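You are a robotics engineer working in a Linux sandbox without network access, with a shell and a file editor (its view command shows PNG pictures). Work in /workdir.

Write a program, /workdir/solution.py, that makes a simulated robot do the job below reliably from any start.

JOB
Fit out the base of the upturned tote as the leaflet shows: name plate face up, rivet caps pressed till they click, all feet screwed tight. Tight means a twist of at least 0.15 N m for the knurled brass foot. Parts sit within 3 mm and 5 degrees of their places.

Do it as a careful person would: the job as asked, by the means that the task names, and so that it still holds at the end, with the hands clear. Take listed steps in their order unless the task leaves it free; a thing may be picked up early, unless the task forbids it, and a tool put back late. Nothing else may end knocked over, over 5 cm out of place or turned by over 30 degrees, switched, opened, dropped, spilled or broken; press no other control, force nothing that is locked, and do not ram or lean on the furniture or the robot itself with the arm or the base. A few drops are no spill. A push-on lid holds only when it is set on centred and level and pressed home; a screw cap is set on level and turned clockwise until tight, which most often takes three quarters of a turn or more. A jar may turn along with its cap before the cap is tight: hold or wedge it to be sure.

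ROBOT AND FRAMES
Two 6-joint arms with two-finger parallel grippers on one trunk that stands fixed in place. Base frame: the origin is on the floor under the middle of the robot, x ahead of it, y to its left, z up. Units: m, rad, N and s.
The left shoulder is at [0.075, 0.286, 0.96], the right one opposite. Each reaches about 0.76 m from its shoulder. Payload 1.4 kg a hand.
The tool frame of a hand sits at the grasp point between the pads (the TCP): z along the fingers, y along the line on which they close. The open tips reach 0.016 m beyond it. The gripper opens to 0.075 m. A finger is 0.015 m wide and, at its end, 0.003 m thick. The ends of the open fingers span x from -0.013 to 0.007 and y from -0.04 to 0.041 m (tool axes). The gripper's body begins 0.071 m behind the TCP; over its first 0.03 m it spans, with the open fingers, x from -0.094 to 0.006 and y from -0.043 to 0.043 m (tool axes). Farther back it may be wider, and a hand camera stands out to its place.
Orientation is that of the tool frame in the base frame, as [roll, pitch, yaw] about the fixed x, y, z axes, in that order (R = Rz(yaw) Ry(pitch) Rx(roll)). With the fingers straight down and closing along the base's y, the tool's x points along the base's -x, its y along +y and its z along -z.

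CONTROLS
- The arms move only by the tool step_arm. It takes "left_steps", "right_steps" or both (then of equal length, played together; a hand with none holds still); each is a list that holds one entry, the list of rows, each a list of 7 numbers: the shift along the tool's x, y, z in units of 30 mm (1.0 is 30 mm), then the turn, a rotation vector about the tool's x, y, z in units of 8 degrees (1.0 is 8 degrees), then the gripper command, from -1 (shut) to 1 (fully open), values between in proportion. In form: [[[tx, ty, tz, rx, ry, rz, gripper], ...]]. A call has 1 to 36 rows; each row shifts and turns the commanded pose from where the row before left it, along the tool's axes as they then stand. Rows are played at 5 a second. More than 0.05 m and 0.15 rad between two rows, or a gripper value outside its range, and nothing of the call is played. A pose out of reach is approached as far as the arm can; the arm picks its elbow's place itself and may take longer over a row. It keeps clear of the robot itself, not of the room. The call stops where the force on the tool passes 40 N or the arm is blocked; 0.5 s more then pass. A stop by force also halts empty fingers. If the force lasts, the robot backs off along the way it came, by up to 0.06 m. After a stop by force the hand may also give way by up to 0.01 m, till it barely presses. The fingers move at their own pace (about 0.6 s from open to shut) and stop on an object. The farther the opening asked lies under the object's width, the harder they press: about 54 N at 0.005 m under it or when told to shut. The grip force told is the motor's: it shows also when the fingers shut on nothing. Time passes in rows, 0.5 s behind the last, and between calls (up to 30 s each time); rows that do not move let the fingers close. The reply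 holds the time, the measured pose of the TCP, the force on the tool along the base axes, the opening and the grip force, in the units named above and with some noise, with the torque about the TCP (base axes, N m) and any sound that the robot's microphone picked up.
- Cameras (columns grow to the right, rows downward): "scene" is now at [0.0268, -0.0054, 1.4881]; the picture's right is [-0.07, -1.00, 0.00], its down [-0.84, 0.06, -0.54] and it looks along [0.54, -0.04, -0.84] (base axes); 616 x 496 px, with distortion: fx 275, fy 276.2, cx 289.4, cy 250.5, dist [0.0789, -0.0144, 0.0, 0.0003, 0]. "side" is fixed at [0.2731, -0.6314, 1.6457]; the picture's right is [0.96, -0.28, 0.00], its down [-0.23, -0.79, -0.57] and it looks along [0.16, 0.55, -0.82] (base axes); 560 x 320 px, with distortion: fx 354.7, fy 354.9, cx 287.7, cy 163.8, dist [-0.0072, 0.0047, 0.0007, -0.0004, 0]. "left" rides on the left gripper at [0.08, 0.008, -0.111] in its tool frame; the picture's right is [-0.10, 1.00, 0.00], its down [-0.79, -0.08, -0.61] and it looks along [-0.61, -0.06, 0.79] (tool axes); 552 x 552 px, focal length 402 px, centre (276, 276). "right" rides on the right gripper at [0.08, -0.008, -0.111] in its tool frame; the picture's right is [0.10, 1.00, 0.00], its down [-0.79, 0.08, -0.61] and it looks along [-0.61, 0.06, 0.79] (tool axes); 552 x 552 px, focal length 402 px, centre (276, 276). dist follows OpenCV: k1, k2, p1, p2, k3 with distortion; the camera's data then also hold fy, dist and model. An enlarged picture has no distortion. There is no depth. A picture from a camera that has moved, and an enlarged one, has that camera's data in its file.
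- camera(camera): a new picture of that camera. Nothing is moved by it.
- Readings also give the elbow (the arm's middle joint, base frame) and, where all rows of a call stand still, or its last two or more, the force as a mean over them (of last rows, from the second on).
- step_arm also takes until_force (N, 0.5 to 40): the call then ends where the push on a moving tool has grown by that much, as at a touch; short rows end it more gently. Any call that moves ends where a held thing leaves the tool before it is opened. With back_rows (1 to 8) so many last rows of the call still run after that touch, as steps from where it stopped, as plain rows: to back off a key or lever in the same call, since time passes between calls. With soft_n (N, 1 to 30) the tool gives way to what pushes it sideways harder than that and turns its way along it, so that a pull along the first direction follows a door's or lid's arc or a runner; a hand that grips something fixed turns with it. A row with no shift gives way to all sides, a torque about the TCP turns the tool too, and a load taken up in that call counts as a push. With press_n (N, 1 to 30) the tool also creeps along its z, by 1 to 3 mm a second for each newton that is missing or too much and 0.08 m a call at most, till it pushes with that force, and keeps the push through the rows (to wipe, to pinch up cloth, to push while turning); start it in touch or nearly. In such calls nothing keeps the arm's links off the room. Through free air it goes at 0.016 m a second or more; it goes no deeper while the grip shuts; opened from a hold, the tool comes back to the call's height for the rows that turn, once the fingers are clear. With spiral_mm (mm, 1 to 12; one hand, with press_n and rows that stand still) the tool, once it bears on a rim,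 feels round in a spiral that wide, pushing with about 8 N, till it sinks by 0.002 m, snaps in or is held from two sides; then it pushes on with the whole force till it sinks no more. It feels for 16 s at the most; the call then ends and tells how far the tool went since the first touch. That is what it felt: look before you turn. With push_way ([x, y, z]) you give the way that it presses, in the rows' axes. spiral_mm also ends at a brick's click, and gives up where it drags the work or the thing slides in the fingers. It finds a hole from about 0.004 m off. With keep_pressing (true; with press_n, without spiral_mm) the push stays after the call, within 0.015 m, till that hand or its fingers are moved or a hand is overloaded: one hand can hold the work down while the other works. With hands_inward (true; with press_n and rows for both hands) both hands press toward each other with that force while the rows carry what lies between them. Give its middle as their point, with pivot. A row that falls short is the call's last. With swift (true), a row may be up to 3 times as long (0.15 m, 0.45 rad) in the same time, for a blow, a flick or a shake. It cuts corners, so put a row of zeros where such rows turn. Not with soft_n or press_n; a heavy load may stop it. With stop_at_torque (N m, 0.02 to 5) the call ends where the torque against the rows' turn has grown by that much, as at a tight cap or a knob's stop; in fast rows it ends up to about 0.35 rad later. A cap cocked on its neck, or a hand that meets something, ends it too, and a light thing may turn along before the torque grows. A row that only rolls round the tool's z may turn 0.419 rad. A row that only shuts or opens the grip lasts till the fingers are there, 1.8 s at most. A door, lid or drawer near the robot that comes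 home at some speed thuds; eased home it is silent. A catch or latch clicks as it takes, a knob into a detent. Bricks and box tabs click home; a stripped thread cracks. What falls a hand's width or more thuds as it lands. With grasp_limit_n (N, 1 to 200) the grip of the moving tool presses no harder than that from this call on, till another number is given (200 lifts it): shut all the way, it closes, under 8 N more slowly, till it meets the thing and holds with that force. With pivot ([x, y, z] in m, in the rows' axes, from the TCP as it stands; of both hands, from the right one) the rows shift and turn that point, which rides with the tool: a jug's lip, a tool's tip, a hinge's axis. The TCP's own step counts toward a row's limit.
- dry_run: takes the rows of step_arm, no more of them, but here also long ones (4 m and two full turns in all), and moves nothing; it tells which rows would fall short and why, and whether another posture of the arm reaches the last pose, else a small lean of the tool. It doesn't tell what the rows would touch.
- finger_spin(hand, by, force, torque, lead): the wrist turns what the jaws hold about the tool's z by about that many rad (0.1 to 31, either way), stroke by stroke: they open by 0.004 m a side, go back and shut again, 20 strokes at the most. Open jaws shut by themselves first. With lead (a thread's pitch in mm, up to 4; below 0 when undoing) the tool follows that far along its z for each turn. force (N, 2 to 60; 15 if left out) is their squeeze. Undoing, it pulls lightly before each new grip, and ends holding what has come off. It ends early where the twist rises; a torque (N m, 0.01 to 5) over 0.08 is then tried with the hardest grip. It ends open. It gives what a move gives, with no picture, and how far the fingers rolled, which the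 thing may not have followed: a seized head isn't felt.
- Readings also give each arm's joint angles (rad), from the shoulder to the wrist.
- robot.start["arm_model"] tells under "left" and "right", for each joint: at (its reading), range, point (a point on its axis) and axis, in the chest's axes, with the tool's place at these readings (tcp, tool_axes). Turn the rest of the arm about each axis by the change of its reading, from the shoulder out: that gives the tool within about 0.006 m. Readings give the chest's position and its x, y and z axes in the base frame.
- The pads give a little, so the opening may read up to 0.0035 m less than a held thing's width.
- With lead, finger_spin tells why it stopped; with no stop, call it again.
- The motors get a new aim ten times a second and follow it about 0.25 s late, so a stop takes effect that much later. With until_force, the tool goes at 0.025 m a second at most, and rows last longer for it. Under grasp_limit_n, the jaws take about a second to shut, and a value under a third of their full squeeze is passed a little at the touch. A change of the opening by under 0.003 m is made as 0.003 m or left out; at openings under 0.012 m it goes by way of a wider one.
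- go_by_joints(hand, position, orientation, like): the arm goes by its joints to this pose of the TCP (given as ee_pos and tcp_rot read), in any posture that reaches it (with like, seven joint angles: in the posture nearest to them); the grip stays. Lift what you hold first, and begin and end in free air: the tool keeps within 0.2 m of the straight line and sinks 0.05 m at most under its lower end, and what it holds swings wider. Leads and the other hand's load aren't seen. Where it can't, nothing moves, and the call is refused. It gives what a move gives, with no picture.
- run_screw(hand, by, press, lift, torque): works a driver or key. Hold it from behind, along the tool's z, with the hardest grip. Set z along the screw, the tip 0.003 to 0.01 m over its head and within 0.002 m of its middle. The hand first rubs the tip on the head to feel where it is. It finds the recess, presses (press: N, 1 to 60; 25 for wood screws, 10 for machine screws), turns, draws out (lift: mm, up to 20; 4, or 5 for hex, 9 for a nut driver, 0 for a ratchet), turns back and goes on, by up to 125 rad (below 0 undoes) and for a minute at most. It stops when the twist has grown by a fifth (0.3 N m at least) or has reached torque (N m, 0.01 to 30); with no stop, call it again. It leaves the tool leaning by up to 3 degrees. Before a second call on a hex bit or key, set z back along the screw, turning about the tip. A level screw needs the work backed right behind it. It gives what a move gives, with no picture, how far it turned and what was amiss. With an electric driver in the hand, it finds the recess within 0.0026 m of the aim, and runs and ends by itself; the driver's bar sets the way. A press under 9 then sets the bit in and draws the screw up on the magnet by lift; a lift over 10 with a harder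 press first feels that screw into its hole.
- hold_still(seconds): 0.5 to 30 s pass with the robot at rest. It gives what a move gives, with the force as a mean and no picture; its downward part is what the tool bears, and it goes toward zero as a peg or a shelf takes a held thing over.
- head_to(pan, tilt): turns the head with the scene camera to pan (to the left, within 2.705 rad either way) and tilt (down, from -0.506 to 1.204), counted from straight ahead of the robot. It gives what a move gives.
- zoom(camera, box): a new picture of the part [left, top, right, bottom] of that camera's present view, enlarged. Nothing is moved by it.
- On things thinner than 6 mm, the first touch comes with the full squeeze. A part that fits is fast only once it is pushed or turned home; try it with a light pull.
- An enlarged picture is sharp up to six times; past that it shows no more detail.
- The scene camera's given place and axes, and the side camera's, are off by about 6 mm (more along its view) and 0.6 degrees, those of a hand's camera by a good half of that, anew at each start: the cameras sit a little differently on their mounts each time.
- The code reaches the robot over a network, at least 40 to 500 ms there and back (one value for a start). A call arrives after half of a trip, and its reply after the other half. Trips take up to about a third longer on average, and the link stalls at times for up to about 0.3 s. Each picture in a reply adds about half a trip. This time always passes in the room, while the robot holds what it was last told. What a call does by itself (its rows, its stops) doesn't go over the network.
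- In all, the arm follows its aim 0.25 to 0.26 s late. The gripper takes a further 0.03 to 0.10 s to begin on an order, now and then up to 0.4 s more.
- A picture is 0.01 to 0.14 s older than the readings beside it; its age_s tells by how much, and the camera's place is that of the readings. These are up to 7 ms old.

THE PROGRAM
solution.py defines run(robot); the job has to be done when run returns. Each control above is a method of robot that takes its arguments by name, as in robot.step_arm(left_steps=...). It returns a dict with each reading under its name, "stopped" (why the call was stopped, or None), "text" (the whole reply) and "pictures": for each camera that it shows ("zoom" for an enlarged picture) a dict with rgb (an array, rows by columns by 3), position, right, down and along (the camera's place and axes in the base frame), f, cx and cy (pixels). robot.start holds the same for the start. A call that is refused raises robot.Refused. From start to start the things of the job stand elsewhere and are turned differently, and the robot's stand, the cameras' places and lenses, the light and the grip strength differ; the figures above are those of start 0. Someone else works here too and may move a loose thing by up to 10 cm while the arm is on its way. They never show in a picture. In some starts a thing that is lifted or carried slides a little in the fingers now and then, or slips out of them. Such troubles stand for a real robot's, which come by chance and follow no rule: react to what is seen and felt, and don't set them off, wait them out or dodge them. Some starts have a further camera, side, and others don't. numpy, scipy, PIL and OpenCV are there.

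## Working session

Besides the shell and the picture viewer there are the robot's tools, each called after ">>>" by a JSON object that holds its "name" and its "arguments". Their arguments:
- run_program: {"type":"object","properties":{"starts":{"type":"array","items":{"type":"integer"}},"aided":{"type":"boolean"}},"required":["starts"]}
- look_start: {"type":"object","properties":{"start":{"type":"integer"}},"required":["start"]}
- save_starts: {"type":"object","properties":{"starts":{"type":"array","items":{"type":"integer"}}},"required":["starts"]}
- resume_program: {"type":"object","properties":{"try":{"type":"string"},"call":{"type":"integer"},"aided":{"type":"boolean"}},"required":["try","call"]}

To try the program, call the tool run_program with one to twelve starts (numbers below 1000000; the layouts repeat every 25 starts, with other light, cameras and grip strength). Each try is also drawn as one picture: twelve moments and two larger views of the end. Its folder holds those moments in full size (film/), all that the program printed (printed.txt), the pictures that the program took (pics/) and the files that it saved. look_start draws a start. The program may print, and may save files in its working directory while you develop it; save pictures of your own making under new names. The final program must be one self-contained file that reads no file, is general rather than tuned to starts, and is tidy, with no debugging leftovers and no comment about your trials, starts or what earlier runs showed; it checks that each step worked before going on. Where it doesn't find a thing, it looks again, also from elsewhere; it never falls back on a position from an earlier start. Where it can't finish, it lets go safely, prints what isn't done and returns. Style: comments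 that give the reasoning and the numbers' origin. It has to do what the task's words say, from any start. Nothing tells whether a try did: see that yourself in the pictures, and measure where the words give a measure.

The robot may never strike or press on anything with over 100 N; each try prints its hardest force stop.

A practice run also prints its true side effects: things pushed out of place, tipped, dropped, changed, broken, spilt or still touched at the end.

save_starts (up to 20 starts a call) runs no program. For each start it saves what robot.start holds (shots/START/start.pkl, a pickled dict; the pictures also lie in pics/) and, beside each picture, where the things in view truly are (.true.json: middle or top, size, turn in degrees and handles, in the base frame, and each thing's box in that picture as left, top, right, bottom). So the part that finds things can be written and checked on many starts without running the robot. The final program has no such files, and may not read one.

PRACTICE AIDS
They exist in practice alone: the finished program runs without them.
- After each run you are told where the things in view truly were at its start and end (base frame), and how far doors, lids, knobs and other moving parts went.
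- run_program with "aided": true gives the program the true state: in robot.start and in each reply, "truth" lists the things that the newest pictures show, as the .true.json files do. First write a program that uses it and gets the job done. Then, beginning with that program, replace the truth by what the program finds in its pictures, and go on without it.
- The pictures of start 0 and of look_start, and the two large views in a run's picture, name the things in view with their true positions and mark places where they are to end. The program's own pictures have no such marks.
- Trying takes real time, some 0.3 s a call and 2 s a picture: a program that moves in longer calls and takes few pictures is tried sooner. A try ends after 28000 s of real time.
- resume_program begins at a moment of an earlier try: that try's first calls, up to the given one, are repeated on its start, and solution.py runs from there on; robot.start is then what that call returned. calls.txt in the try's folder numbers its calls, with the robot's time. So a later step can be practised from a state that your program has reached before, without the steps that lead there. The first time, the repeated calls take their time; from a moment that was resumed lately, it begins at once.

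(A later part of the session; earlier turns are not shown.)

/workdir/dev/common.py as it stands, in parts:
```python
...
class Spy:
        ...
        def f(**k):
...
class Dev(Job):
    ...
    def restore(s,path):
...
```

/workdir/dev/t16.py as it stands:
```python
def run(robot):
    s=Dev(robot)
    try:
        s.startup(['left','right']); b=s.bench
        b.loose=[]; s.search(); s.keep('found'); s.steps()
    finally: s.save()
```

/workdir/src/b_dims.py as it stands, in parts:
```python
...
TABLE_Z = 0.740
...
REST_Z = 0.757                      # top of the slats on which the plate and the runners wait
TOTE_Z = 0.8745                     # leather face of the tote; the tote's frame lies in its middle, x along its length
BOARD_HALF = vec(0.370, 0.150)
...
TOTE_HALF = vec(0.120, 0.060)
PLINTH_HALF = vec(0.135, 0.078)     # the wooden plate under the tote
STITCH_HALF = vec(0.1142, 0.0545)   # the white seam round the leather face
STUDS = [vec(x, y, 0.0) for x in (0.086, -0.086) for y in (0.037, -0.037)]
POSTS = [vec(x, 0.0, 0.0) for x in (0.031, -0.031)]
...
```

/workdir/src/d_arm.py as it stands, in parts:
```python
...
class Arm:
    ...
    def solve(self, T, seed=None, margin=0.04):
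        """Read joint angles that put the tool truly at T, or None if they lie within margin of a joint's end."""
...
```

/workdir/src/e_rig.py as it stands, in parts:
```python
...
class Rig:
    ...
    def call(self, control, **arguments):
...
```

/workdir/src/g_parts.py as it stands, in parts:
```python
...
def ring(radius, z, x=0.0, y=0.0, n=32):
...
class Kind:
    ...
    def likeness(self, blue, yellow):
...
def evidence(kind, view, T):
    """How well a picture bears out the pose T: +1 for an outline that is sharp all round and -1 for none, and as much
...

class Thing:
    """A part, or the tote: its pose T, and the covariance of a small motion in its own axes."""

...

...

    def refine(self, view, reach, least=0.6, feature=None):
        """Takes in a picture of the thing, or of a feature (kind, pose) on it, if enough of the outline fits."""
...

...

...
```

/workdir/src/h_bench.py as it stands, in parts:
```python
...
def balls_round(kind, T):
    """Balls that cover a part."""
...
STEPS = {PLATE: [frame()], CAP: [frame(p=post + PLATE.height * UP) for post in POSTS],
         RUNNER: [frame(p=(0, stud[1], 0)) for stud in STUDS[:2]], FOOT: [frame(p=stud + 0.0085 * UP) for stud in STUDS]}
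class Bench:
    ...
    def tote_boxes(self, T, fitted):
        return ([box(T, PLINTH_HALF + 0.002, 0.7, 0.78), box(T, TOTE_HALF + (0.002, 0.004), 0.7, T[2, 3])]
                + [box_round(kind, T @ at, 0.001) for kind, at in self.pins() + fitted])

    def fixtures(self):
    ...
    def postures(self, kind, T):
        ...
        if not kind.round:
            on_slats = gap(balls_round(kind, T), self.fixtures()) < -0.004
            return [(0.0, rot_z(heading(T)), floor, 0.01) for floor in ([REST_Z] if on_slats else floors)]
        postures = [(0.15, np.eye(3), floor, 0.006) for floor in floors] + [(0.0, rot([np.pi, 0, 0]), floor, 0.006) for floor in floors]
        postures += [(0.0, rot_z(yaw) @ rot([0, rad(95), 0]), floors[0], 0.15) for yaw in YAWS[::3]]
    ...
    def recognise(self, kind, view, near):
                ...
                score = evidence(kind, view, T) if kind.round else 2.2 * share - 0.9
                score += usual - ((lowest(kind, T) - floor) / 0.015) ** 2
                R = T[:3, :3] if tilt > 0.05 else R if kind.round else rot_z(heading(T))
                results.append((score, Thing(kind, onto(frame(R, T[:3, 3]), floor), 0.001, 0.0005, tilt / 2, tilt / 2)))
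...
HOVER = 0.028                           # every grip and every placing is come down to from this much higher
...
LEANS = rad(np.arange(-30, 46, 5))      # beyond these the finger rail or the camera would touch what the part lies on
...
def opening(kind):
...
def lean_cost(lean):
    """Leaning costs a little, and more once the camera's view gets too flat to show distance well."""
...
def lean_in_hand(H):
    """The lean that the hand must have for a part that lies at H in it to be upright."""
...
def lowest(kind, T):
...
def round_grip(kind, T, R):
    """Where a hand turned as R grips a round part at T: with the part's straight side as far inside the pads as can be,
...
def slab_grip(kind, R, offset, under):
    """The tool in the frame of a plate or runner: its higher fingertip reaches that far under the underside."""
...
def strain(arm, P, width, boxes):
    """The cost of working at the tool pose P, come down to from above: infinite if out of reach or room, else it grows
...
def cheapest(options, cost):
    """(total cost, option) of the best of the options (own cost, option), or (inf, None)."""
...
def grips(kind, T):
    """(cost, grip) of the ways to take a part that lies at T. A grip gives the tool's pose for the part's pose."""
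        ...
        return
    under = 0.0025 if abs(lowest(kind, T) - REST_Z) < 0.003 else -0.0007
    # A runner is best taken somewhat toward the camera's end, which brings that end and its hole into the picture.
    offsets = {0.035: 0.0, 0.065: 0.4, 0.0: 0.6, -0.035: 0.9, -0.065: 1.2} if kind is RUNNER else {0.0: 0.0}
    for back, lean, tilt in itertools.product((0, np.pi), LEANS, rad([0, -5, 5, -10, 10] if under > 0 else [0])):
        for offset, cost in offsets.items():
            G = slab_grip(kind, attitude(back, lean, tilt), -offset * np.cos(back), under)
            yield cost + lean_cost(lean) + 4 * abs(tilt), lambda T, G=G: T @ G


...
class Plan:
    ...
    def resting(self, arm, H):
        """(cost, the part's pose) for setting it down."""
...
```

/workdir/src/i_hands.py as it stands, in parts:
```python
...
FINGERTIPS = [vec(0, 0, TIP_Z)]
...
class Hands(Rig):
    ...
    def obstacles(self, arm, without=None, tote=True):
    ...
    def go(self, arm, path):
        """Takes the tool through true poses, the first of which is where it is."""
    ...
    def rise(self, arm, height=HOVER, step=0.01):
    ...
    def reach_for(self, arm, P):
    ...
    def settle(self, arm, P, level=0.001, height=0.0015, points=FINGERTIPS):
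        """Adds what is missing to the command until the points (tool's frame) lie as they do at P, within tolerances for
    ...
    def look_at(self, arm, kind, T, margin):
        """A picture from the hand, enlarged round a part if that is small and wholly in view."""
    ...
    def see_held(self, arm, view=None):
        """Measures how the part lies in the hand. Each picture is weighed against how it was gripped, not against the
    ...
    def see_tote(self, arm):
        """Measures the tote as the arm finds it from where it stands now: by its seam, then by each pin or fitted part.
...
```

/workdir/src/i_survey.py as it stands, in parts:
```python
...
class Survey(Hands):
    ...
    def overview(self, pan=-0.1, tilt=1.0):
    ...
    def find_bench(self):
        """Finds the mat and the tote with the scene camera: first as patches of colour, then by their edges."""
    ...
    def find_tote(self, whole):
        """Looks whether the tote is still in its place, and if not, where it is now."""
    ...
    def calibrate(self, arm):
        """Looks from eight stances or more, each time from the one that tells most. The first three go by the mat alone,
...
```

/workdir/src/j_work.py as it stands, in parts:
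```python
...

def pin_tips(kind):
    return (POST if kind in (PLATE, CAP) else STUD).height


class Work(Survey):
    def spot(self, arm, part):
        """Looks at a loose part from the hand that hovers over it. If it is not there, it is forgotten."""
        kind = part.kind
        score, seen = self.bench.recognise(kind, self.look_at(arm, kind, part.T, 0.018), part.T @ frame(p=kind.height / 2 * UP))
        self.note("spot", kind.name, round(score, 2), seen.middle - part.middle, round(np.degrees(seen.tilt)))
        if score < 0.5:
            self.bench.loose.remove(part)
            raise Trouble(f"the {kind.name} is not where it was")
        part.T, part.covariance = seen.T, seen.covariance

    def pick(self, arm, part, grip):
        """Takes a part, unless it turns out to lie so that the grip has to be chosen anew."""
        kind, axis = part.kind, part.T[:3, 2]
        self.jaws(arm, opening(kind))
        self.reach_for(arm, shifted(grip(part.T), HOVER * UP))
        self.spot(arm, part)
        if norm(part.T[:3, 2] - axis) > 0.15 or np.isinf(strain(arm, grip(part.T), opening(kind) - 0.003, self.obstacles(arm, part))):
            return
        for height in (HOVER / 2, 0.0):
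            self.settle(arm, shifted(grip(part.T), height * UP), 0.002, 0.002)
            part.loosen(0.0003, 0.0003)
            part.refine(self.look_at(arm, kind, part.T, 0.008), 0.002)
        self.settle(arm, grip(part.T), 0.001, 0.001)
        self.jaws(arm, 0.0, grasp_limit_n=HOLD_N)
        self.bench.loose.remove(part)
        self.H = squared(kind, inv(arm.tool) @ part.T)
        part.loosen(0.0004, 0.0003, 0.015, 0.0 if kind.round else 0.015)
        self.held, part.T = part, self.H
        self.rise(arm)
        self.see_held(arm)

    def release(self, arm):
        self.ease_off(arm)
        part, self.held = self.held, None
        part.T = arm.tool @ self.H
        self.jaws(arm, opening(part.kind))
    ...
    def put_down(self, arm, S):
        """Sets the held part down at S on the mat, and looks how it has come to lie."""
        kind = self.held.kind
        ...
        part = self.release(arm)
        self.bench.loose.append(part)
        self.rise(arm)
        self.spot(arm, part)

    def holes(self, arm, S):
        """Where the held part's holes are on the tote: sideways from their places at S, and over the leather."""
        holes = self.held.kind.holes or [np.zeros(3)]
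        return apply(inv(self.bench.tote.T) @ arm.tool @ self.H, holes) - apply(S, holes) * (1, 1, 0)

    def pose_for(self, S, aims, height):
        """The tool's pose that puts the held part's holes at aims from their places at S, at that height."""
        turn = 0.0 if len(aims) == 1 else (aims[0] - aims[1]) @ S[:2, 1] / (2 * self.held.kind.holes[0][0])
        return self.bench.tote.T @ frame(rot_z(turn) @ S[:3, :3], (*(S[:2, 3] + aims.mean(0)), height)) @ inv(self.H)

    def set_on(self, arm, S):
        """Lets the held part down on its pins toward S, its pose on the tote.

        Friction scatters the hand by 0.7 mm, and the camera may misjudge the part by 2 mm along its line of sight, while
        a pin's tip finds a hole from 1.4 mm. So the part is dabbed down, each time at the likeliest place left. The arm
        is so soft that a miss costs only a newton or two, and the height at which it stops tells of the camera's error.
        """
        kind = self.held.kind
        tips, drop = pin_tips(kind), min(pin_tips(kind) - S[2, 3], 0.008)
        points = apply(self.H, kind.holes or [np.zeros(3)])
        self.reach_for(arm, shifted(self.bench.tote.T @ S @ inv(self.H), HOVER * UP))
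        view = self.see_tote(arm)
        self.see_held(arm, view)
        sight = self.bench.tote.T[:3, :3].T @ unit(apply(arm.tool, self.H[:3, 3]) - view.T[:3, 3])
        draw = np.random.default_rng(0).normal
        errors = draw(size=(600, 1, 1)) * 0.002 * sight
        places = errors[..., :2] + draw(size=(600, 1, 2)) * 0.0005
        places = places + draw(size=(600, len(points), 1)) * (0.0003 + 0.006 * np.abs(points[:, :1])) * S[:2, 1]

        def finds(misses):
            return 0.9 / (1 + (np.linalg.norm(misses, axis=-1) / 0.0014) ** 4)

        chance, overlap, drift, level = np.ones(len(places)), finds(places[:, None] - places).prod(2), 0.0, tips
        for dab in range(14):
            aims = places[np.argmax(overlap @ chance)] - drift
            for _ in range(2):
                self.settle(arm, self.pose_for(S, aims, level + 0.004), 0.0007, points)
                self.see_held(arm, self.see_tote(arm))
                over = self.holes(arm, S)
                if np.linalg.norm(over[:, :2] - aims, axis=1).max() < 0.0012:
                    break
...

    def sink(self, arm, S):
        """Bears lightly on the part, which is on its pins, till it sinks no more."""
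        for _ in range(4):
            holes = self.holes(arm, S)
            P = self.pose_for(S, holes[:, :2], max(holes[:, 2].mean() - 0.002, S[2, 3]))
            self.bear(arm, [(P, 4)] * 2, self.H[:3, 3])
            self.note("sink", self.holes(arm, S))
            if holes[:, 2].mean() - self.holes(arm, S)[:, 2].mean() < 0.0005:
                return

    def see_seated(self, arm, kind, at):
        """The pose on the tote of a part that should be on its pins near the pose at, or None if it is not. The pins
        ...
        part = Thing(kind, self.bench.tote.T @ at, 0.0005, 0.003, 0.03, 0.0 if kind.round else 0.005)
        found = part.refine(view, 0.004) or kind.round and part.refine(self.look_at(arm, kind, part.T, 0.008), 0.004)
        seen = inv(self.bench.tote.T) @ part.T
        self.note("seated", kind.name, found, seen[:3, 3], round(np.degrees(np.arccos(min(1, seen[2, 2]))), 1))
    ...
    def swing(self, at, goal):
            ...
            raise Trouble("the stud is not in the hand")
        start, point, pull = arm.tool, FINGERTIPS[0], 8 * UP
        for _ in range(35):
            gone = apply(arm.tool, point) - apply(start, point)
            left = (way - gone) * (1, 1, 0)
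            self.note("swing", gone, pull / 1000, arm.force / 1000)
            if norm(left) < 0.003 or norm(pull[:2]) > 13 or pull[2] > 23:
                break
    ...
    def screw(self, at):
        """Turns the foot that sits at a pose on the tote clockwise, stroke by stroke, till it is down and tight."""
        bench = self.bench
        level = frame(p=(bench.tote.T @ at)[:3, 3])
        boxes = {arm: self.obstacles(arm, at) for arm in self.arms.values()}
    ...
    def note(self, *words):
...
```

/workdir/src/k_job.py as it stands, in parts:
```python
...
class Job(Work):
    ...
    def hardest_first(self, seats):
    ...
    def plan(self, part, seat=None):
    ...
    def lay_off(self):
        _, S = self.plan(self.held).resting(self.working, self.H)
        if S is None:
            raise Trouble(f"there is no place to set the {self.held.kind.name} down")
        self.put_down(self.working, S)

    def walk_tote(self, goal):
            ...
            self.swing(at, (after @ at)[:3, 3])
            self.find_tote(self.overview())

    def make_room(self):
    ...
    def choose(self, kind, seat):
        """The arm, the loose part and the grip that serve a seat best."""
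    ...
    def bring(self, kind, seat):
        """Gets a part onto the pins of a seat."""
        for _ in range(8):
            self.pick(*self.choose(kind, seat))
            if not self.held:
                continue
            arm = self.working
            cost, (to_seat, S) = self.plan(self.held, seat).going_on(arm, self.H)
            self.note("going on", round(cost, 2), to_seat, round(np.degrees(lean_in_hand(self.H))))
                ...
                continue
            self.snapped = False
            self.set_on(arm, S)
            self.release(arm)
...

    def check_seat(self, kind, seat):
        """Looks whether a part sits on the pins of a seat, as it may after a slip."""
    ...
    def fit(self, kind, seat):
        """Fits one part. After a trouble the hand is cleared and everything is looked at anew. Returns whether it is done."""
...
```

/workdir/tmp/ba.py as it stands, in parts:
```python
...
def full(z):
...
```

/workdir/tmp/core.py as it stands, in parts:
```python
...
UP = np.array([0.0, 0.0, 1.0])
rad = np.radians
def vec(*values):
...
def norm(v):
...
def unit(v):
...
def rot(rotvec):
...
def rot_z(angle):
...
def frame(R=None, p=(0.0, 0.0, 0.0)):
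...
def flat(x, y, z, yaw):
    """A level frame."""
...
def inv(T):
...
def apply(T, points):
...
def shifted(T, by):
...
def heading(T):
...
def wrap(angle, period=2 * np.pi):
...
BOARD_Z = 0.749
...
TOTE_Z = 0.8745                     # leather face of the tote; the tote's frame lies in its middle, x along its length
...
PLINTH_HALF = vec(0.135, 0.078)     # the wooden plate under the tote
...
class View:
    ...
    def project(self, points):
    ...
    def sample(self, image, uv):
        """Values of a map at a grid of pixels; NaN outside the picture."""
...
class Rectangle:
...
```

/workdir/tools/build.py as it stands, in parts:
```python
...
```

```bash
cd /workdir && cat > tmp/dabs.py <<'E'
import sys,re,ast; sys.path.insert(0,'tmp')
from replay import *
def sequences(run):
    L=pickle.load(open(f'/workdir/runs/{run}/log.pkl','rb')); seqs=[]; cur=None; kind=None
    for line in open(f'/workdir/runs/{run}/printed.txt'):
        w=line.split()
        if len(w)>2 and w[1]=='choose': kind={k.name:k for k in (FOOT,CAP,PLATE,RUNNER)}[w[2]]; cur=None
        if len(w)>2 and w[1]=='dab':
            m=re.match(r'(\d+) dab (\[\[.*?\]\]) (\[\[.*?\]\])(?: (\[.*?\]))?',line); n=int(m[1])
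            l=[l for l in L if l['n']==n][0]
            if cur is None:
                tool=l['T']@l['M']; sight=l['tote'][:3,:3].T@unit(apply(tool,l['H'][:3,3])-l['T'][:3,3])
                cur=dict(run=run,kind=kind,sight=sight,dabs=[],lean=lean_in_hand(l['H']),S=inv(l['tote'])@tool@l['H']); seqs.append(cur)
            cur['dabs'].append((n,np.array(ast.literal_eval(m[2]))/1000,np.array(ast.literal_eval(m[3]))/1000,m[4] and ast.literal_eval(m[4])))
    return seqs
if __name__=='__main__':
  for run in sys.argv[1:]:
    for q in sequences(run):
        k=q['kind']; cz={FOOT:17,CAP:10,PLATE:6,RUNNER:9}[k]; rest={FOOT:8.7,CAP:4.8}.get(k)
        c=[d[2].mean(0)*1000 for d in q['dabs'] if d[3] and d[3][2]<cz]; ms=[d[2][:,2].max()*1000-pin_tips(k)*1000 for d in q['dabs'] if d[3] and d[3][2]>{FOOT:20,CAP:13,PLATE:9,RUNNER:13}[k]]
        if not c: continue
        c=np.mean(c,0); h=unit(q['sight'][:2])
        print(run,q['dabs'][0][0],k.name,'lean',round(np.degrees(q['lean'])),'sight',q['sight'].round(2),'along',round(c[:2]@h,1),'across',round(np.cross(np.r_[h,0],np.r_[c[:2],0])[2],1),'z caught',rest and round(c[2]-rest,1),'z miss',np.round(np.mean(ms),1) if ms else None)
E
python3 tools/build.py dev/common.py dev/t16.py; python3 tmp/dabs.py 036_start6 036_start7; ls runs | tail -12
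```

```text
036_start6 254 plate lean 5 sight [-0.61 -0.05 -0.79] along -0.4 across 0.1 z caught None z miss 1.1
036_start6 309 cap lean 0 sight [-0.15  0.55 -0.82] along 0.3 across 0.2 z caught -0.2 z miss None
036_start6 362 cap lean 0 sight [ 0.14  0.53 -0.83] along -0.5 across -0.3 z caught 0.6 z miss None
036_start6 423 runner lean 30 sight [ 0.92 -0.05 -0.4 ] along -0.3 across 0.6 z caught None z miss None
036_start6 459 runner lean 6 sight [ 0.73 -0.05 -0.68] along -0.1 across -0.1 z caught None z miss None
036_start6 598 foot lean 1 sight [ 0.31 -0.44 -0.85] along -0.6 across 0.2 z caught 1.3 z miss 1.0
036_start6 879 foot lean -10 sight [-0.09 -0.38 -0.92] along -0.6 across 0.3 z caught 0.8 z miss 0.9
036_start6 1124 foot lean 0 sight [-0.38 -0.38 -0.84] along -0.8 across 1.0 z caught 2.2 z miss 2.3
036_start6 1370 foot lean 0 sight [ 0.13  0.52 -0.84] along -0.7 across -0.5 z caught 1.3 z miss None
036_start6 1523 foot lean 30 sight [ 0.74  0.48 -0.47] along 0.4 across 0.2 z caught 0.0 z miss None
036_start6 1875 foot lean -10 sight [ 0.35  0.18 -0.92] along -0.5 across -0.2 z caught 0.1 z miss None
036_start7 137 plate lean 5 sight [-0.62 -0.08 -0.78] along -3.0 across 0.1 z caught None z miss 2.3
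036_start7 213 cap lean 1 sight [ 0.33 -0.45 -0.83] along -0.5 across -0.6 z caught 0.8 z miss 1.1
036_start7 461 cap lean 1 sight [-0.07  0.54 -0.84] along -0.3 across -0.1 z caught 0.8 z miss None
036_start7 542 runner lean 30 sight [-0.91  0.07 -0.4 ] along -0.5 across 0.3 z caught None z miss None
032_start6
032_start7
033_start6
033_start7
034_start7
035_start7
036_start6
036_start7
037_start6
037_start7
038_start6
038_start7
```

```bash
cd /workdir && python3 - <<'E'
p='/workdir/src/j_work.py'; s=open(p).read()
a=s.index('def pin_tips'); b=s.index('class Work')
s=s[:a]+'''def pin_tips(kind):
    return (POST if kind in (PLATE, CAP) else STUD).height


def bell(x, sigma):
    return np.exp(-0.5 * (x / sigma) ** 2) / (sigma * np.sqrt(2 * np.pi))


class Sighting:
    """How the camera may misjudge a held part's holes against their pins, as weighted samples. It sees them about 1 mm too
    near, give or take 1.2 mm and at times much more, and 0.5 mm off across its line of sight. Places are in the tote's
    axes: sideways from the pins, and over the leather."""

    def __init__(self, kind, S, sight):
        draw, n, holes = np.random.default_rng(0), 5000, np.array(kind.holes or [np.zeros(3)])
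        self.errors = (0.0012 * draw.standard_t(3, (n, 1, 1)) - 0.001) * sight + 0.0005 * draw.normal(size=(n, 1, 3))
        self.errors = self.errors + 0.006 * np.abs(holes[:, :1]) * draw.normal(size=(n, len(holes), 2)) @ S[:3, 1:3].T
        self.weights = np.full(n, 1 / n)
        self.tips, self.rest = pin_tips(kind), S[2, 3] + 0.002 * (kind is CAP)      # a cap stands proud till it is pressed

    def finds(self, places):
        """For each sample and hole, the chance that the pin's tip finds it: it does from 1.4 mm off."""
        return 0.95 / (1 + (np.linalg.norm(places[..., :2] - self.errors[..., :2], axis=-1) / 0.0014) ** 4)

    def best(self):
        """The places that are likeliest to be over the pins, and the height at which the part seems to meet their tips."""
        places = self.errors[np.random.default_rng(0).choice(len(self.weights), 150, p=self.weights), :, :2]
        return (places[np.argmax(self.finds(places[:, None]).prod(2) @ self.weights)],
                self.tips + self.weights @ self.errors[..., 2].mean(1))

    def learn(self, landed, ended):
        """Takes in where the holes met the pins' tips and where they ended up. Returns the chance that all are on: then
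        they have slid to the pins and sunk. Otherwise they have stayed where they landed, one at least at the tips' height."""
        found, true = self.finds(landed), ended - self.errors
        top, span = true[..., 2].max(1), self.tips - self.rest
        sunk = np.interp(top, (self.rest - 0.0012, self.rest, self.tips - 0.001), (0, 2 / span, 0))
        on = found.prod(1) * sunk * bell(np.linalg.norm(true[..., :2], axis=-1).mean(1), 0.0005) * bell(0, 0.0005)
        slid = np.linalg.norm((ended - landed)[:, :2], axis=1).mean()
        off = ((1 - found.prod(1)) * np.where(true[..., 2] < self.tips - 0.003, found, 1).prod(1)
               * bell(top - self.tips, 0.0005) * np.mean([bell(slid, s) * bell(0, s) for s in (0.0006, 0.0015)]))
        odd = 0.01 / 0.006 ** 3         # one dab in a hundred ends anywhere within some millimetres
        chance = self.weights @ on / (self.weights @ (on + off + odd))
        self.weights = self.weights * (on + off + odd) / (self.weights @ (on + off + odd))
        return chance


'''+s[b:]
open(p,'w').write(s)
E
python3 tools/build.py dev/common.py dev/t16.py; cat > tmp/dabs2.py <<'E'
import sys; sys.path.insert(0,'tmp')
from dabs import *
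for run in sys.argv[1:]:
    for q in sequences(run):
        k=q['kind']; S=frame(rot_z(heading(q['S'])),(0,0,STEPS[k][0][2,3])); f=Sighting(k,S,q['sight']); out=[]; t0=time.time()
        for n,la,en,tr in q['dabs']:
            p=f.learn(la,en); a,l=f.best(); out.append(f"{tr and tr[2]}:{p:.2f}")
        print(run,q['dabs'][0][0],k.name,' '.join(out),'|',(a.mean(0)*1000).round(1),round(l*1000,1),'ess',round(1/(f.weights**2).sum()),round((time.time()-t0)/len(out),2))
E
python3 tmp/dabs2.py 036_start6 036_start7
```

```text
036_start6 254 plate 10.5:0.00 5.5:1.00 | [ 0.6 -0.2] 10.1 ess 1048 0.08
036_start6 309 cap 9.5:0.99 | [-0.1 -0. ] 8.7 ess 1055 0.02
036_start6 362 cap 9.5:0.97 | [ 0.1 -0.4] 9.4 ess 1663 0.02
036_start6 423 runner 8.5:0.99 | [-0.2  0.2] 13.1 ess 1098 0.06
036_start6 459 runner 9.5:0.01 6.5:0.91 | [-0.2  0.4] 12.2 ess 212 0.06
036_start6 598 foot 16.5:0.93 20.5:0.00 16.5:1.00 20.5:0.00 20.5:0.00 20.5:0.00 16.5:1.00 20.5:0.00 16.5:1.00 20.5:0.00 20.5:0.00 16.5:1.00 16.5:1.00 20.5:0.00 | [-0.2  0.6] 13.8 ess 153 0.02
036_start6 879 foot 18.5:0.70 16.5:1.00 20.5:0.00 16.5:1.00 | [0.2 0.5] 13.8 ess 553 0.02
036_start6 1124 foot 16.5:0.84 20.5:0.00 20.5:0.00 16.5:1.00 20.5:0.00 20.5:0.00 16.5:1.00 20.5:0.00 16.5:1.00 20.5:0.00 20.5:0.00 20.5:0.00 16.5:1.00 16.5:1.00 | [ 1. -0.] 15.1 ess 17 0.02
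036_start6 1370 foot 16.5:0.98 | [ 0.1 -0.6] 13.7 ess 1945 0.02
036_start6 1523 foot 18.5:0.60 19.5:0.13 16.5:1.00 | [0.2 0.1] 12.2 ess 313 0.02
036_start6 1875 foot 19.5:0.90 16.5:0.99 | [-0.4 -0.1] 13.3 ess 1126 0.02
036_start7 137 plate 9.5:0.00 9.5:0.00 1.5:0.95 | [3.  0.3] 11.4 ess 31 0.06
036_start7 213 cap 10.5:0.86 13.5:0.00 9.5:1.00 13.5:0.00 10.5:1.00 9.5:1.00 13.5:0.00 13.5:0.00 9.5:1.00 13.5:0.00 12.5:0.80 13.5:0.00 13.5:0.00 9.5:1.00 | [-0.9  0. ] 10.1 ess 70 0.02
036_start7 461 cap 9.5:0.99 | [ 0.1 -0.2] 9.4 ess 1840 0.02
036_start7 542 runner 8.5:0.99 | [ 0.5 -0.1] 13.1 ess 1329 0.08
```

```bash
cd /workdir && python3 - <<'E'
def sub(f,a,b):
    p='/workdir/src/'+f; s=open(p).read(); assert s.count(a)==1,(f,a,s.count(a)); open(p,'w').write(s.replace(a,b))
p='/workdir/src/j_work.py'; s=open(p).read()
a=s.index('    def set_on('); b=s.index('    def sink(')
s=s[:a]+'''    def set_on(self, arm, S):
        """Lets the held part down on its pins toward S, its pose on the tote. The camera's error is as large as the holes'
        play, so the part is dabbed down, each time at the likeliest place left. The arm is so soft that a miss costs only
        two newtons, and the height at which it stops tells of the camera's error."""
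        kind = self.held.kind
        self.reach_for(arm, shifted(self.bench.tote.T @ S @ inv(self.H), HOVER * UP))
        view = self.see_tote(arm)
        self.see_held(arm, view)
        sighting = Sighting(kind, S, self.bench.tote.T[:3, :3].T @ unit(apply(arm.tool, self.H[:3, 3]) - view.T[:3, 3]))
        for _ in range(14):
            aims, level = sighting.best()
            for _ in range(2):
                self.settle(arm, self.pose_for(S, aims, level + 0.005), 0.0007, 0.002, apply(self.H, kind.holes or [np.zeros(3)]))
                self.see_held(arm, self.see_tote(arm))
                over = self.holes(arm, S)
                if np.linalg.norm(over[:, :2] - aims, axis=1).max() < 0.0012:
                    break
            self.note("aim", aims, "over", over)
            self.rise(arm, level - 0.001 - over[:, 2].mean(), 0.002)
            landed = self.holes(arm, S)
            self.rise(arm, -0.007, 0.002)
            self.see_held(arm, self.see_tote(arm))
            chance = sighting.learn(landed, self.holes(arm, S))
            self.note("dab", landed, self.holes(arm, S), round(chance, 2))
            if chance > 0.92:
                return self.sink(arm, S)
            self.rise(arm, 0.013)
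        raise Trouble(f"the {kind.name} does not go on")

'''+s[b:]
open(p,'w').write(s)
sub('j_work.py','''        found = part.refine(view, 0.004) or kind.round and part.refine(self.look_at(arm, kind, part.T, 0.008), 0.004)
''','''        found = part.refine(view, 0.004) and present(kind, view, part.T)
        if kind.round and not found:
            view = self.look_at(arm, kind, part.T, 0.008)
            found = part.refine(view, 0.004) and present(kind, view, part.T)
''')
sub('g_parts.py','''class Thing:''','''def present(kind, view, T):
    """Whether a part whose outline fits at T is really there. A round outline also fits the shadow round a bare pin; but
    then the evidence is under -0.4 and at most 0.3 of the inside has the part's colour, against over 0 and 0.7."""
    if not kind.round:
        return True
    uv = view.project(apply(T, ring(0.72 * kind.half[0], kind.band)))[None]
    shown = view.sample(view.hidden.astype(np.float32), uv) == 0
    colour = kind.likeness(view.sample(view.blue, uv), view.sample(view.yellow, uv))[shown]
    return shown.any() and evidence(kind, view, T) + 2 * colour.mean() > 0.8


class Thing:''')
sub('k_job.py','''            self.snapped = False
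            self.set_on''','''            self.set_on''')
sub('k_job.py','''        bench = self.bench
        for attempt in range(8):''','''        bench, self.snapped = self.bench, False
        for attempt in range(8):''')
E
python3 tools/build.py dev/common.py dev/t16.py; cat > tmp/rg1.py <<'E'
import sys; sys.path.insert(0,'tmp')
from replay import *
s,L=load('036_start7','runner0'); b=restore(s)
part=[p for p in b.loose if p.kind is RUNNER][0]
print([(t['centre'],t['yaw'],t['tilt']) for t in L[-1]['truth'] if 'runner' in t['name']], b.tote.T[:3,3],np.degrees(heading(b.tote.T)))
part.T=flat(.5133,.0691,BOARD_Z,rad(12))
seat=[x for x in STEPS[RUNNER] if not any(k is RUNNER and norm((at-x)[:2,3])<.01 for k,at in b.fitted)][0]
print(apply(inv(b.tote.T),part.T[:3,3]),[(p.kind.name,p.T[:2,3]) for p in b.loose])
for arm in s.arms.values():
    boxes=s.obstacles(arm,part); out=[]
    for own,grip in grips(RUNNER,part.T):
        P=grip(part.T); q=arm.solve(P,margin=.06)
        if q is None: continue
        balls=arm_hull(arm,q,opening(RUNNER),caution=.06)+(0,0,.0015,0)
        g=[gap(balls,[x]) for x in boxes]; H=inv(P)@part.T
        out.append((round(min(g)*1000,1),int(np.argmin(g)),round(np.degrees(lean_in_hand(H))),round(inv(H)[0,3]*1000),round(own,2)))
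    print(arm.hand,len(out),sorted(out)[::-1][:8])
E
python3 tmp/rg1.py
```

```text
[([0.423, -0.035, 0.876], 11.0, 0), ([0.515, 0.072, 0.751], 12.0, 180)] [ 0.433 -0.07   0.875] -169.19534101302682
[-0.105 -0.121 -0.126] [('foot', array([0.247, 0.028])), ('runner', array([0.513, 0.069])), ('foot', array([ 0.342, -0.247])), ('foot', array([ 0.481, -0.337])), ('foot', array([0.533, 0.243]))]
left 44 [(-1.4, 21, 35, 62, np.float64(1.51)), (-1.5, 6, 40, 60, np.float64(1.68)), (-1.5, 6, 20, 36, np.float64(1.0)), (-1.7, 6, 45, 59, np.float64(1.92)), (-1.7, 6, 25, 35, np.float64(1.03)), (-1.8, 6, 30, 33, np.float64(1.09)), (-1.8, 6, 5, 1, np.float64(0.63)), (-1.9, 6, 10, 2, np.float64(0.65))]
right 23 [(-1.5, 6, 40, 60, np.float64(1.68)), (-1.7, 6, 45, 59, np.float64(1.92)), (-2.0, 6, 35, 32, np.float64(1.21)), (-2.1, 6, 40, 30, np.float64(1.38)), (-2.3, 6, 45, 29, np.float64(1.62)), (-2.4, 6, 25, 0, np.float64(0.73)), (-2.6, 6, 30, -2, np.float64(0.79)), (-2.7, 6, 35, -3, np.float64(0.91))]
```

```bash
cd /workdir && cat > tmp/pli.py <<'E'
import sys; sys.path.insert(0,'tmp')
from replay import *
ims=[]
for run in ('036_start6','036_start7'):
    s,L=load(run); C=[]
    for l in L:
        if l['n']>105 or l['cam']=='scene' or l['box'] is not None: continue
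        v=view_of(s,l); T=s.bench.tote.T
        for sy in (1,-1):
            p=apply(T,(0,sy*.075,-.11)); uv=v.project(p)
            if 60<uv[0]<490 and 60<uv[1]<490 and not v.hidden[int(uv[1]),int(uv[0])] and apply(inv(T),v.T[:3,3])[1]*sy>.09: C.append((norm(p-v.T[:3,3]),v,T,uv))
    for _,v,T,uv in sorted(C,key=lambda c:c[0])[:2]:
        k=3; img=cv2.resize(v.rgb[...,::-1],None,fx=k,fy=k,interpolation=cv2.INTER_CUBIC)
        def rect(h,z,col):
            P=apply(T,[(h[0]*a,h[1]*b,z-TOTE_Z) for a,b in ((1,1),(1,-1),(-1,-1),(-1,1))]); cv2.polylines(img,[((v.project(P)+.5)*k).astype(np.int32)],True,col,1,cv2.LINE_AA)
        rect(PLINTH_HALF,BOARD_Z,(0,255,0)); rect(PLINTH_HALF,BOARD_Z+.008,(255,255,0)); rect((.05,.078),.78,(0,0,255))
        c=np.clip((uv*k).astype(int),400,552*k-400); ims.append(img[c[1]-400:c[1]+400,c[0]-400:c[0]+400])
ims+=[ims[0]*0]*(len(ims)%2)
cv2.imwrite('tmp/o.png',np.vstack([np.hstack(ims[i:i+2]) for i in range(0,len(ims),2)]))
E
python3 tmp/pli.py
```

```text
(no output)
```

View /workdir/tmp/o.png

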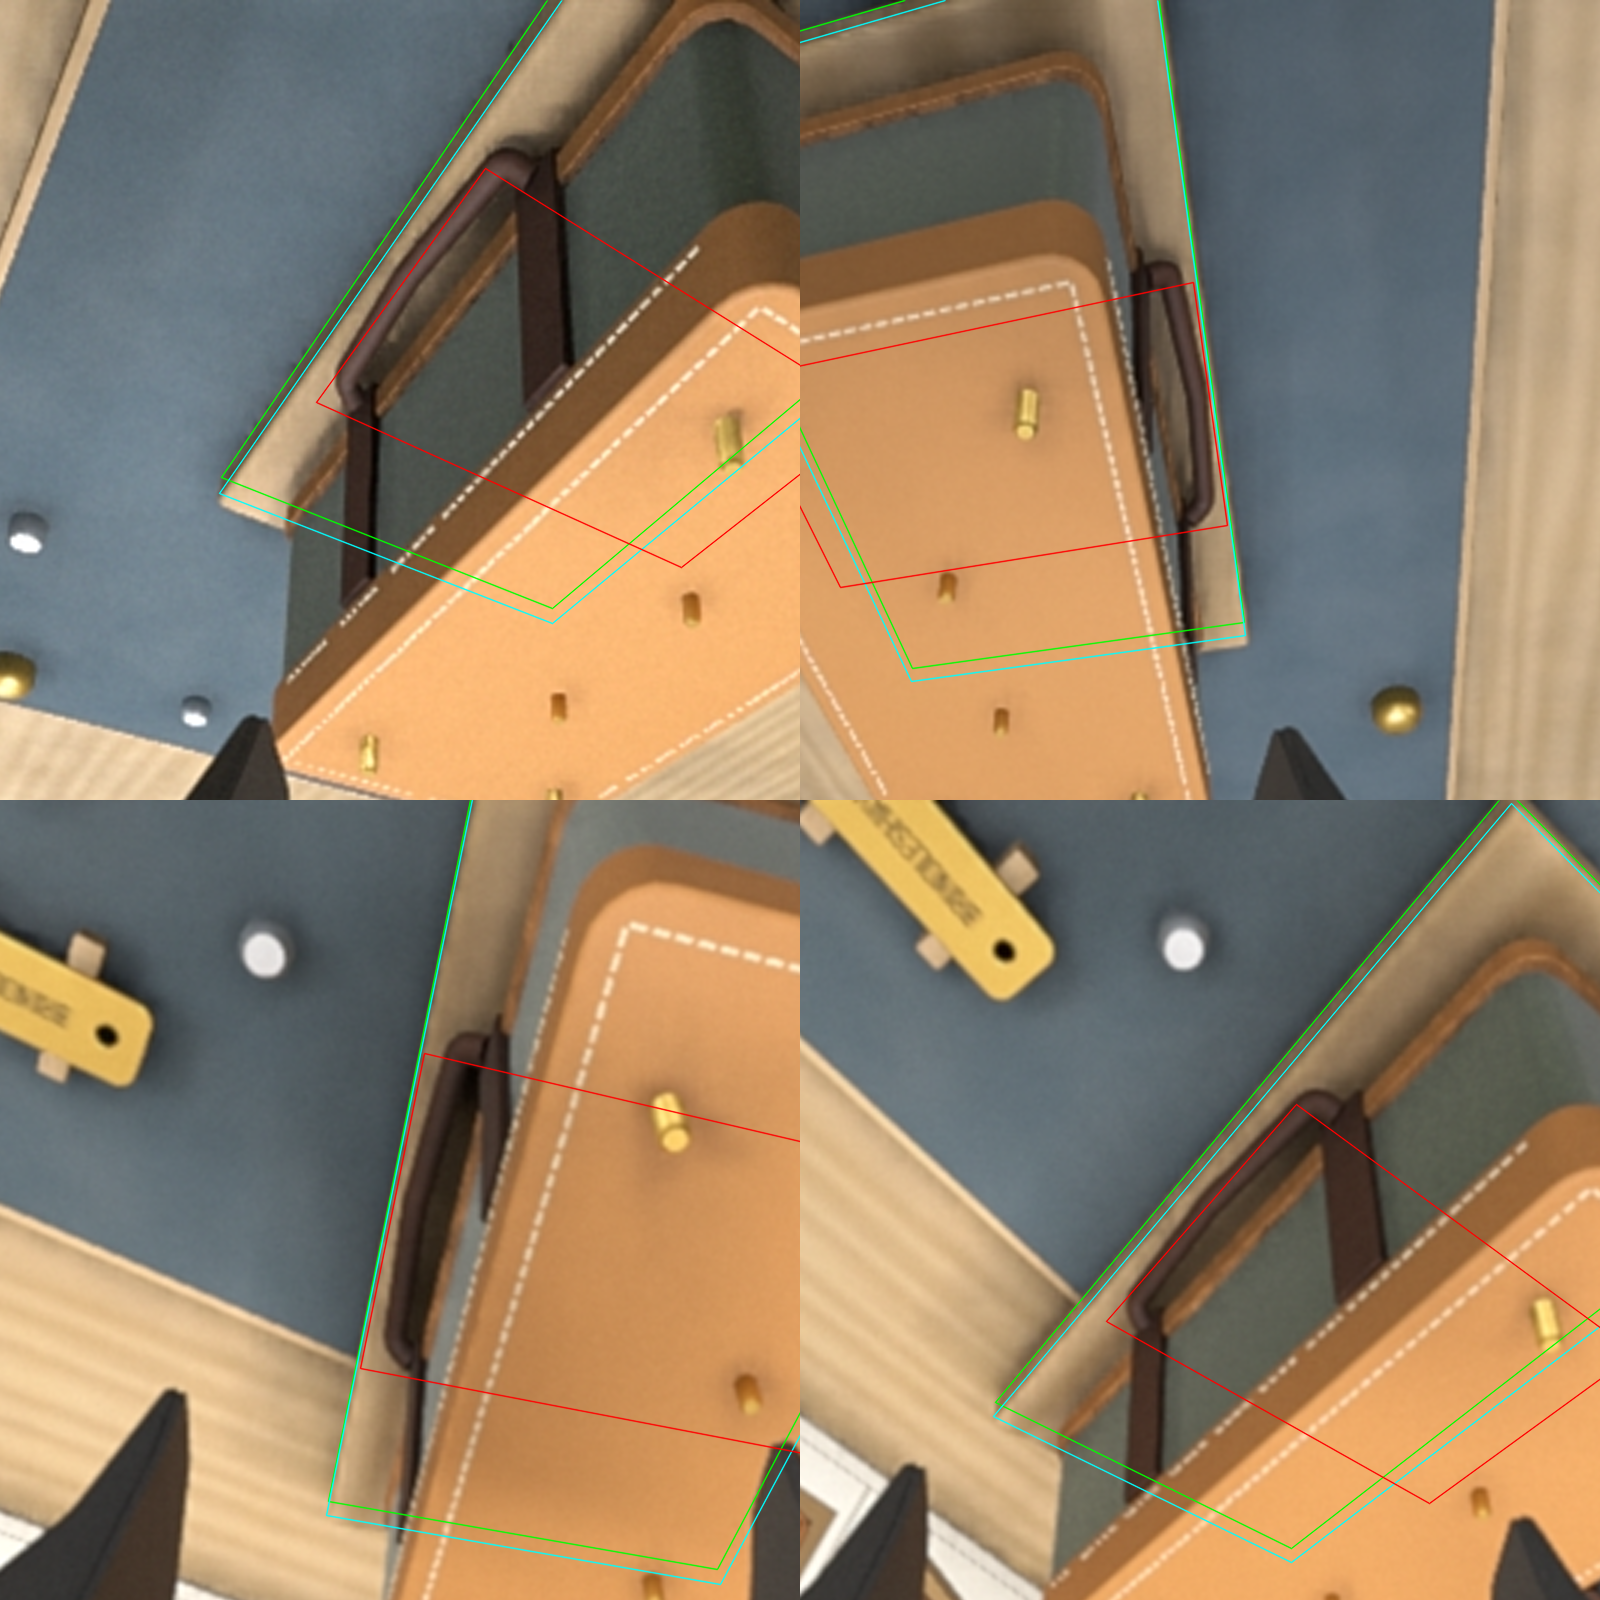

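```bash
cd /workdir && awk '$1>=1484 && $1<=1880 || /Fitting/' runs/036_start6/printed.txt | grep -vE "turn|seated|aim|dab" | cut -c1-200 | tail -42; grep -l "tilt\|180" runs/0[23]*/printed.txt | head -0; grep -c "going on.*False" runs/0*/printed.txt | grep -v ":0"
```

```text
Fitting a plate: the plate is not in the hand.
Fitting a foot: the way was cut short: stopped in row 4 (left hand): the held thing left the tool; the commanded pose is now the measured one.
Fitting a foot: the foot is not on its pins.
Fitting a foot: the foot is not on its stud.
Fitting a foot: the foot does not go on.
Fitting a foot: the foot does not go on.
1484 DONE ('foot', [-85.7, -36.1, 12.5], 215.0, 0, 'bag', [0.386, -0.066, 0.818], -94.0, 0) t 2049.7 cpu 133
1484 choose foot [541.5, -6.4, 749.0] right 0.38 30
1494 spot foot 1.15 [-0.4, -3.9, 0.0] 0
1508 going on 0.18 True 30
1551 stroke right 1.4 0.0 133.0 -17.0
1664 DONE ('foot', [84.6, 37.0, 12.5], 7.0, 0, 'bag', [0.386, -0.066, 0.818], -94.0, 0) t 2357.8 cpu 145
1664 choose foot [267.6, 180.0, 764.7] left 5.05 150
1669 spot foot 1.65 [-0.3, 2.2, 0.0] 180
1682 going on 4.69 False 149
1702 spot foot -0.34 [141.5, -138.9, -85.6] 34
Fitting a foot: the foot is not where it was.
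1715 stroke right 1.0 0.0 139.0 -11.0
1777 STOPPED stopped in row 1 (right hand): the held thing left the tool; the commanded pose is now the measured one
Fitting a foot: the foot is not on its stud.
1802 inspect foot right 1.47 [289.8, -334.7, 760.0] 89
1802 places [0.0, 3.1, 3.7, 3.9, 3.1, 3.7, 3.9, 3.1, 3.7, 3.9, 3.1, 3.7, 3.9, 3.1, 3.9]
1802 room [0.0, 0.0] 0
1802 choose foot [289.8, -334.7, 760.0] right 2.88 59
1806 spot foot 0.96 [1.4, 2.0, 0.0] 89
1818 going on 2.49 False 58
1830 spot foot 1.1 [7.2, 4.1, -5.8] 0
1830 choose foot [327.0, 151.8, 749.0] right 0.11 -10
1834 spot foot 0.87 [-10.1, -3.7, 0.0] 0
1850 going on 0.05 True -10
runs/033_start7/printed.txt:1
runs/036_start6/printed.txt:2
```

```bash
cd /workdir && python3 - <<'E'
def sub(f,a,b):
    p='/workdir/src/'+f; s=open(p).read(); assert s.count(a)==1,(f,a,s.count(a)); open(p,'w').write(s.replace(a,b))
sub('h_bench.py','''        return ([box(T, PLINTH_HALF + 0.002, 0.7, 0.78), box(T, TOTE_HALF + (0.002, 0.004), 0.7, T[2, 3])]
''','''        return ([box(T, PLINTH_HALF + 0.002, 0.7, PLINTH_Z), box(T, HANDLES_HALF, 0.7, HANDLES_Z),
                 box(T, TOTE_HALF + (0.002, 0.004), 0.7, T[2, 3])]
''')
sub('b_dims.py','''TOTE_Z = 0.8745 ''','''PLINTH_Z = 0.761                    # top of the wooden plate under the tote
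HANDLES_Z = 0.780
TOTE_Z = 0.8745 ''')
sub('b_dims.py','''PLINTH_HALF = vec(0.135, 0.078)     # the wooden plate under the tote
''','''PLINTH_HALF = vec(0.135, 0.078)
HANDLES_HALF = vec(0.052, 0.079)
''')
sub('h_bench.py','''            on_slats = gap(balls_round(kind, T), self.fixtures()) < -0.004
            return [(0.0, rot_z(heading(T)), floor, 0.01) for floor in ([REST_Z] if on_slats else floors)]
''','''            R, on_slats = rot_z(heading(T)), gap(balls_round(kind, T), self.fixtures()) < -0.004
            levels = [REST_Z] if on_slats else floors + [TOTE_Z + pin.height for pin in (POST, STUD) if TOTE_Z in floors]
            # Or one end is propped up by about 12 mm: on a slat, a pin, the plinth or the board's edge.
            return ([(0.0, R, level, 0.01) for level in levels]
                    + [(-0.1, R @ rot([0, way * 0.006 / kind.half[0], 0]), floor, 0.06) for floor in floors for way in (1, -1)])
''')
sub('h_bench.py','''                score += usual - ((lowest(kind, T) - floor) / 0.015) ** 2
''','''                score += usual - ((lowest(kind, T) - floor) / (0.006 if tilt > 0.05 and not kind.round else 0.015)) ** 2
''')
sub('h_bench.py','''    under = 0.0025 if abs(lowest(kind, T) - REST_Z) < 0.003 else -0.0007
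    # A runner is best taken somewhat toward the camera's end, which brings that end and its hole into the picture.
    offsets = {0.035: 0.0, 0.065: 0.4, 0.0: 0.6, -0.035: 0.9, -0.065: 1.2} if kind is RUNNER else {0.0: 0.0}
    for back, lean, tilt in itertools.product((0, np.pi), LEANS, rad([0, -5, 5, -10, 10] if under > 0 else [0])):
        for offset, cost in offsets.items():
            G = slab_grip(kind, attitude(back, lean, tilt), -offset * np.cos(back), under)
            yield cost + lean_cost(lean) + 4 * abs(tilt), lambda T, G=G: T @ G
''','''    floor = max([TABLE_Z] + [z for z in (BOARD_Z, TOTE_Z) if z < lowest(kind, T) + 0.003])
    # A runner is best taken somewhat toward the camera's end, which brings that end and its hole into the picture.
    offsets = ({0.035: 0.0, 0.065: 0.4, 0.0: 0.6, -0.035: 0.9, -0.065: 1.2, 0.088: 1.4, -0.088: 1.8} if kind is RUNNER
               else {0.0: 0.0, 0.028: 1.5, -0.028: 1.5})
    for back, (offset, cost) in itertools.product((0, np.pi), offsets.items()):
        x = -offset * np.cos(back)
        under = min(0.0025, apply(T, (x, 0, 0))[2] - floor - 0.0005)
        for lean, tilt in itertools.product(LEANS, rad([0, -5, 5, -10, 10] if under > 0.002 else [0])):
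            G = slab_grip(kind, attitude(back, lean, tilt), x, under)
            yield cost + lean_cost(lean) + 4 * abs(tilt), lambda T, G=G: T @ G
''')
sub('j_work.py','''        for height in (HOVER / 2, 0.0):
            self.settle(arm, shifted(grip(part.T), height * UP), 0.002, 0.002)
''','''        self.grasp(arm, part, grip, (HOVER / 2, 0.0))

    def grasp(self, arm, part, grip, heights):
        """Comes down on a part, with a look from each of the heights, and lifts it."""
        kind = part.kind
        for height in heights:
            self.settle(arm, shifted(grip(part.T), height * UP), 0.002, 0.002)
''')
sub('j_work.py','''        """Sets the held part down at S on the mat, and looks how it has come to lie."""''',
'''        """Sets the held part down at S on the mat, and looks how it has come to lie. On its side it would roll away, so
        there it is kept between the fingers and taken again."""''')
sub('j_work.py','''        self.bench.loose.append(part)
        self.rise(arm)
        self.spot(arm, part)

''','''        self.bench.loose.append(part)
        if abs(S[2, 2]) < 0.65:
            self.call("hold_still", seconds=1.5)
            self.spot(arm, part)
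            if abs(part.T[2, 2]) < 0.65 and self.take_again(arm, part):
                return
        self.rise(arm)
        self.spot(arm, part)

    def take_again(self, arm, part):
        """Swings the open hand over a part that lies on its side between the fingers, as far toward its top as there is
        room, and takes it. Returns whether there was room."""
        kind, now, boxes = part.kind, arm.tool, self.obstacles(arm, part)
        facing = np.arctan2(-now[0, 1], now[1, 1])
        yaw = facing + wrap(np.arctan2(part.T[1, 2], part.T[0, 2]) - facing, np.pi)
        poses = [round_grip(kind, part.T, attitude(yaw, lean)) for lean in LEANS]
        _, best = cheapest([(3 * abs(lean_in_hand(inv(P) @ part.T)), (P,)) for P in poses],
                           lambda P: strain(arm, P, opening(kind), boxes))
        if best is not None:
            self.go(arm, [now] + [shifted(round_grip(kind, part.T, P[:3, :3]), 0.002 * UP) for P in line(now, best[0], turn=0.08)])
            self.grasp(arm, part, functools.partial(round_grip, kind, R=best[0][:3, :3]), (0.002,))
        return best is not None

''')
sub('k_job.py','''        _, S = self.plan(self.held).resting(self.working, self.H)
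        if S is None:
            raise Trouble(f"there is no place to set the {self.held.kind.name} down")
        self.put_down(self.working, S)
''','''        for _ in range(4):
            _, S = self.plan(self.held).resting(self.working, self.H)
            if S is None:
                break
            self.put_down(self.working, S)
            if not self.held:
                return
        raise Trouble(f"there is no place to set the {self.held.kind.name} down")
''')
sub('k_job.py','''            self.pick(*self.choose(kind, seat))
            if not self.held:
                continue
''','''            if not self.held:
                self.pick(*self.choose(kind, seat))
                continue
''')
sub('k_job.py','''        for _ in range(8):
            if not self.held:''','''        for _ in range(12):
            if not self.held:''')
sub('k_job.py','''                    self.find_tote(self.overview())
                    if bench.unfinished''','''                    self.check_tote()
                    if bench.unfinished''')
sub('k_job.py','''    def check_seat(self''','''    def check_tote(self):
        """If someone has moved the tote, that is where it belongs from now on."""
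        before = self.bench.tote.T
        self.find_tote(self.overview())
        if self.home is not None and norm((self.bench.tote.T - before)[:2, 3]) > 0.025:
            self.home, self.roomy = self.bench.tote.T @ inv(before) @ self.home, False

    def check_seat(self''')
sub('j_work.py','''        start, point, pull = arm.tool, FINGERTIPS[0], 8 * UP
''','''        start, stood, point, pull = arm.tool, self.bench.tote.T, FINGERTIPS[0], 8 * UP
''')
sub('j_work.py','''            left = (way - gone) * (1, 1, 0)
''','''            left = (way - gone) * (1, 1, 0)
            self.bench.tote.T = shifted(stood, gone * (0.6, 0.6, 0))        # roughly, till it is looked at again
''')
s=open('/workdir/src/k_job.py').read()
s+='''
    def do(self):
        """The leaflet's steps in their order. Each part rests on those before it, so the first failure ends the job."""
        try:
            self.find_bench()
            for arm in self.arms.values():
                self.calibrate(arm)
            for kind, seats in STEPS.items():
                for seat in self.hardest_first(seats):
                    if not self.fit(kind, seat):
                        raise Trouble(f"a {kind.name} could not be fitted")
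        except (Trouble, self.robot.Refused) as trouble:
            print(f"Giving up: {trouble}.")
        for step in [self.get_clear] + [functools.partial(self.park, arm) for arm in self.arms.values()]:
            try:
                step()
            except (Trouble, self.robot.Refused) as trouble:
                print(f"Clearing the hands: {trouble}.")
        done = [kind for kind, _ in self.bench.fitted[:len(self.bench.fitted) - self.bench.unfinished]]
        undone = [f"{len(seats) - done.count(kind)} x {kind.name}" for kind, seats in STEPS.items() if done.count(kind) < len(seats)]
        print("Not fitted: " + ", ".join(undone) + "." if undone else "All parts are fitted.")


def run(robot):
    Job(robot).do()
'''
open('/workdir/src/k_job.py','w').write(s)
E
grep -n "def search" -A8 src/i_survey.py | head -12
```

```text
202:    def search(self):
203-        """Looks for the missing parts: with the scene camera, then with the hands where the tote has hidden the most.
204-        The longer a part stays missing, the fainter the clues that are followed up."""
205-        bench, cameras = self.bench, np.array([camera for _, _, camera in self.stances])
206-        whole = self.overview()
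207-        self.find_tote(whole)
208-        view = self.enlarge(whole, corners_of(bench.board, BOARD_HALF + 0.08))
209-        grid = apply(bench.board, list(itertools.product(np.arange(-0.46, 0.47, 0.02), np.arange(-0.2, 0.23, 0.02), [0.003])))
210-        unseen = np.array([1.0 if bench.inside_board(p) > -0.04 else 0.2 for p in grid])
```

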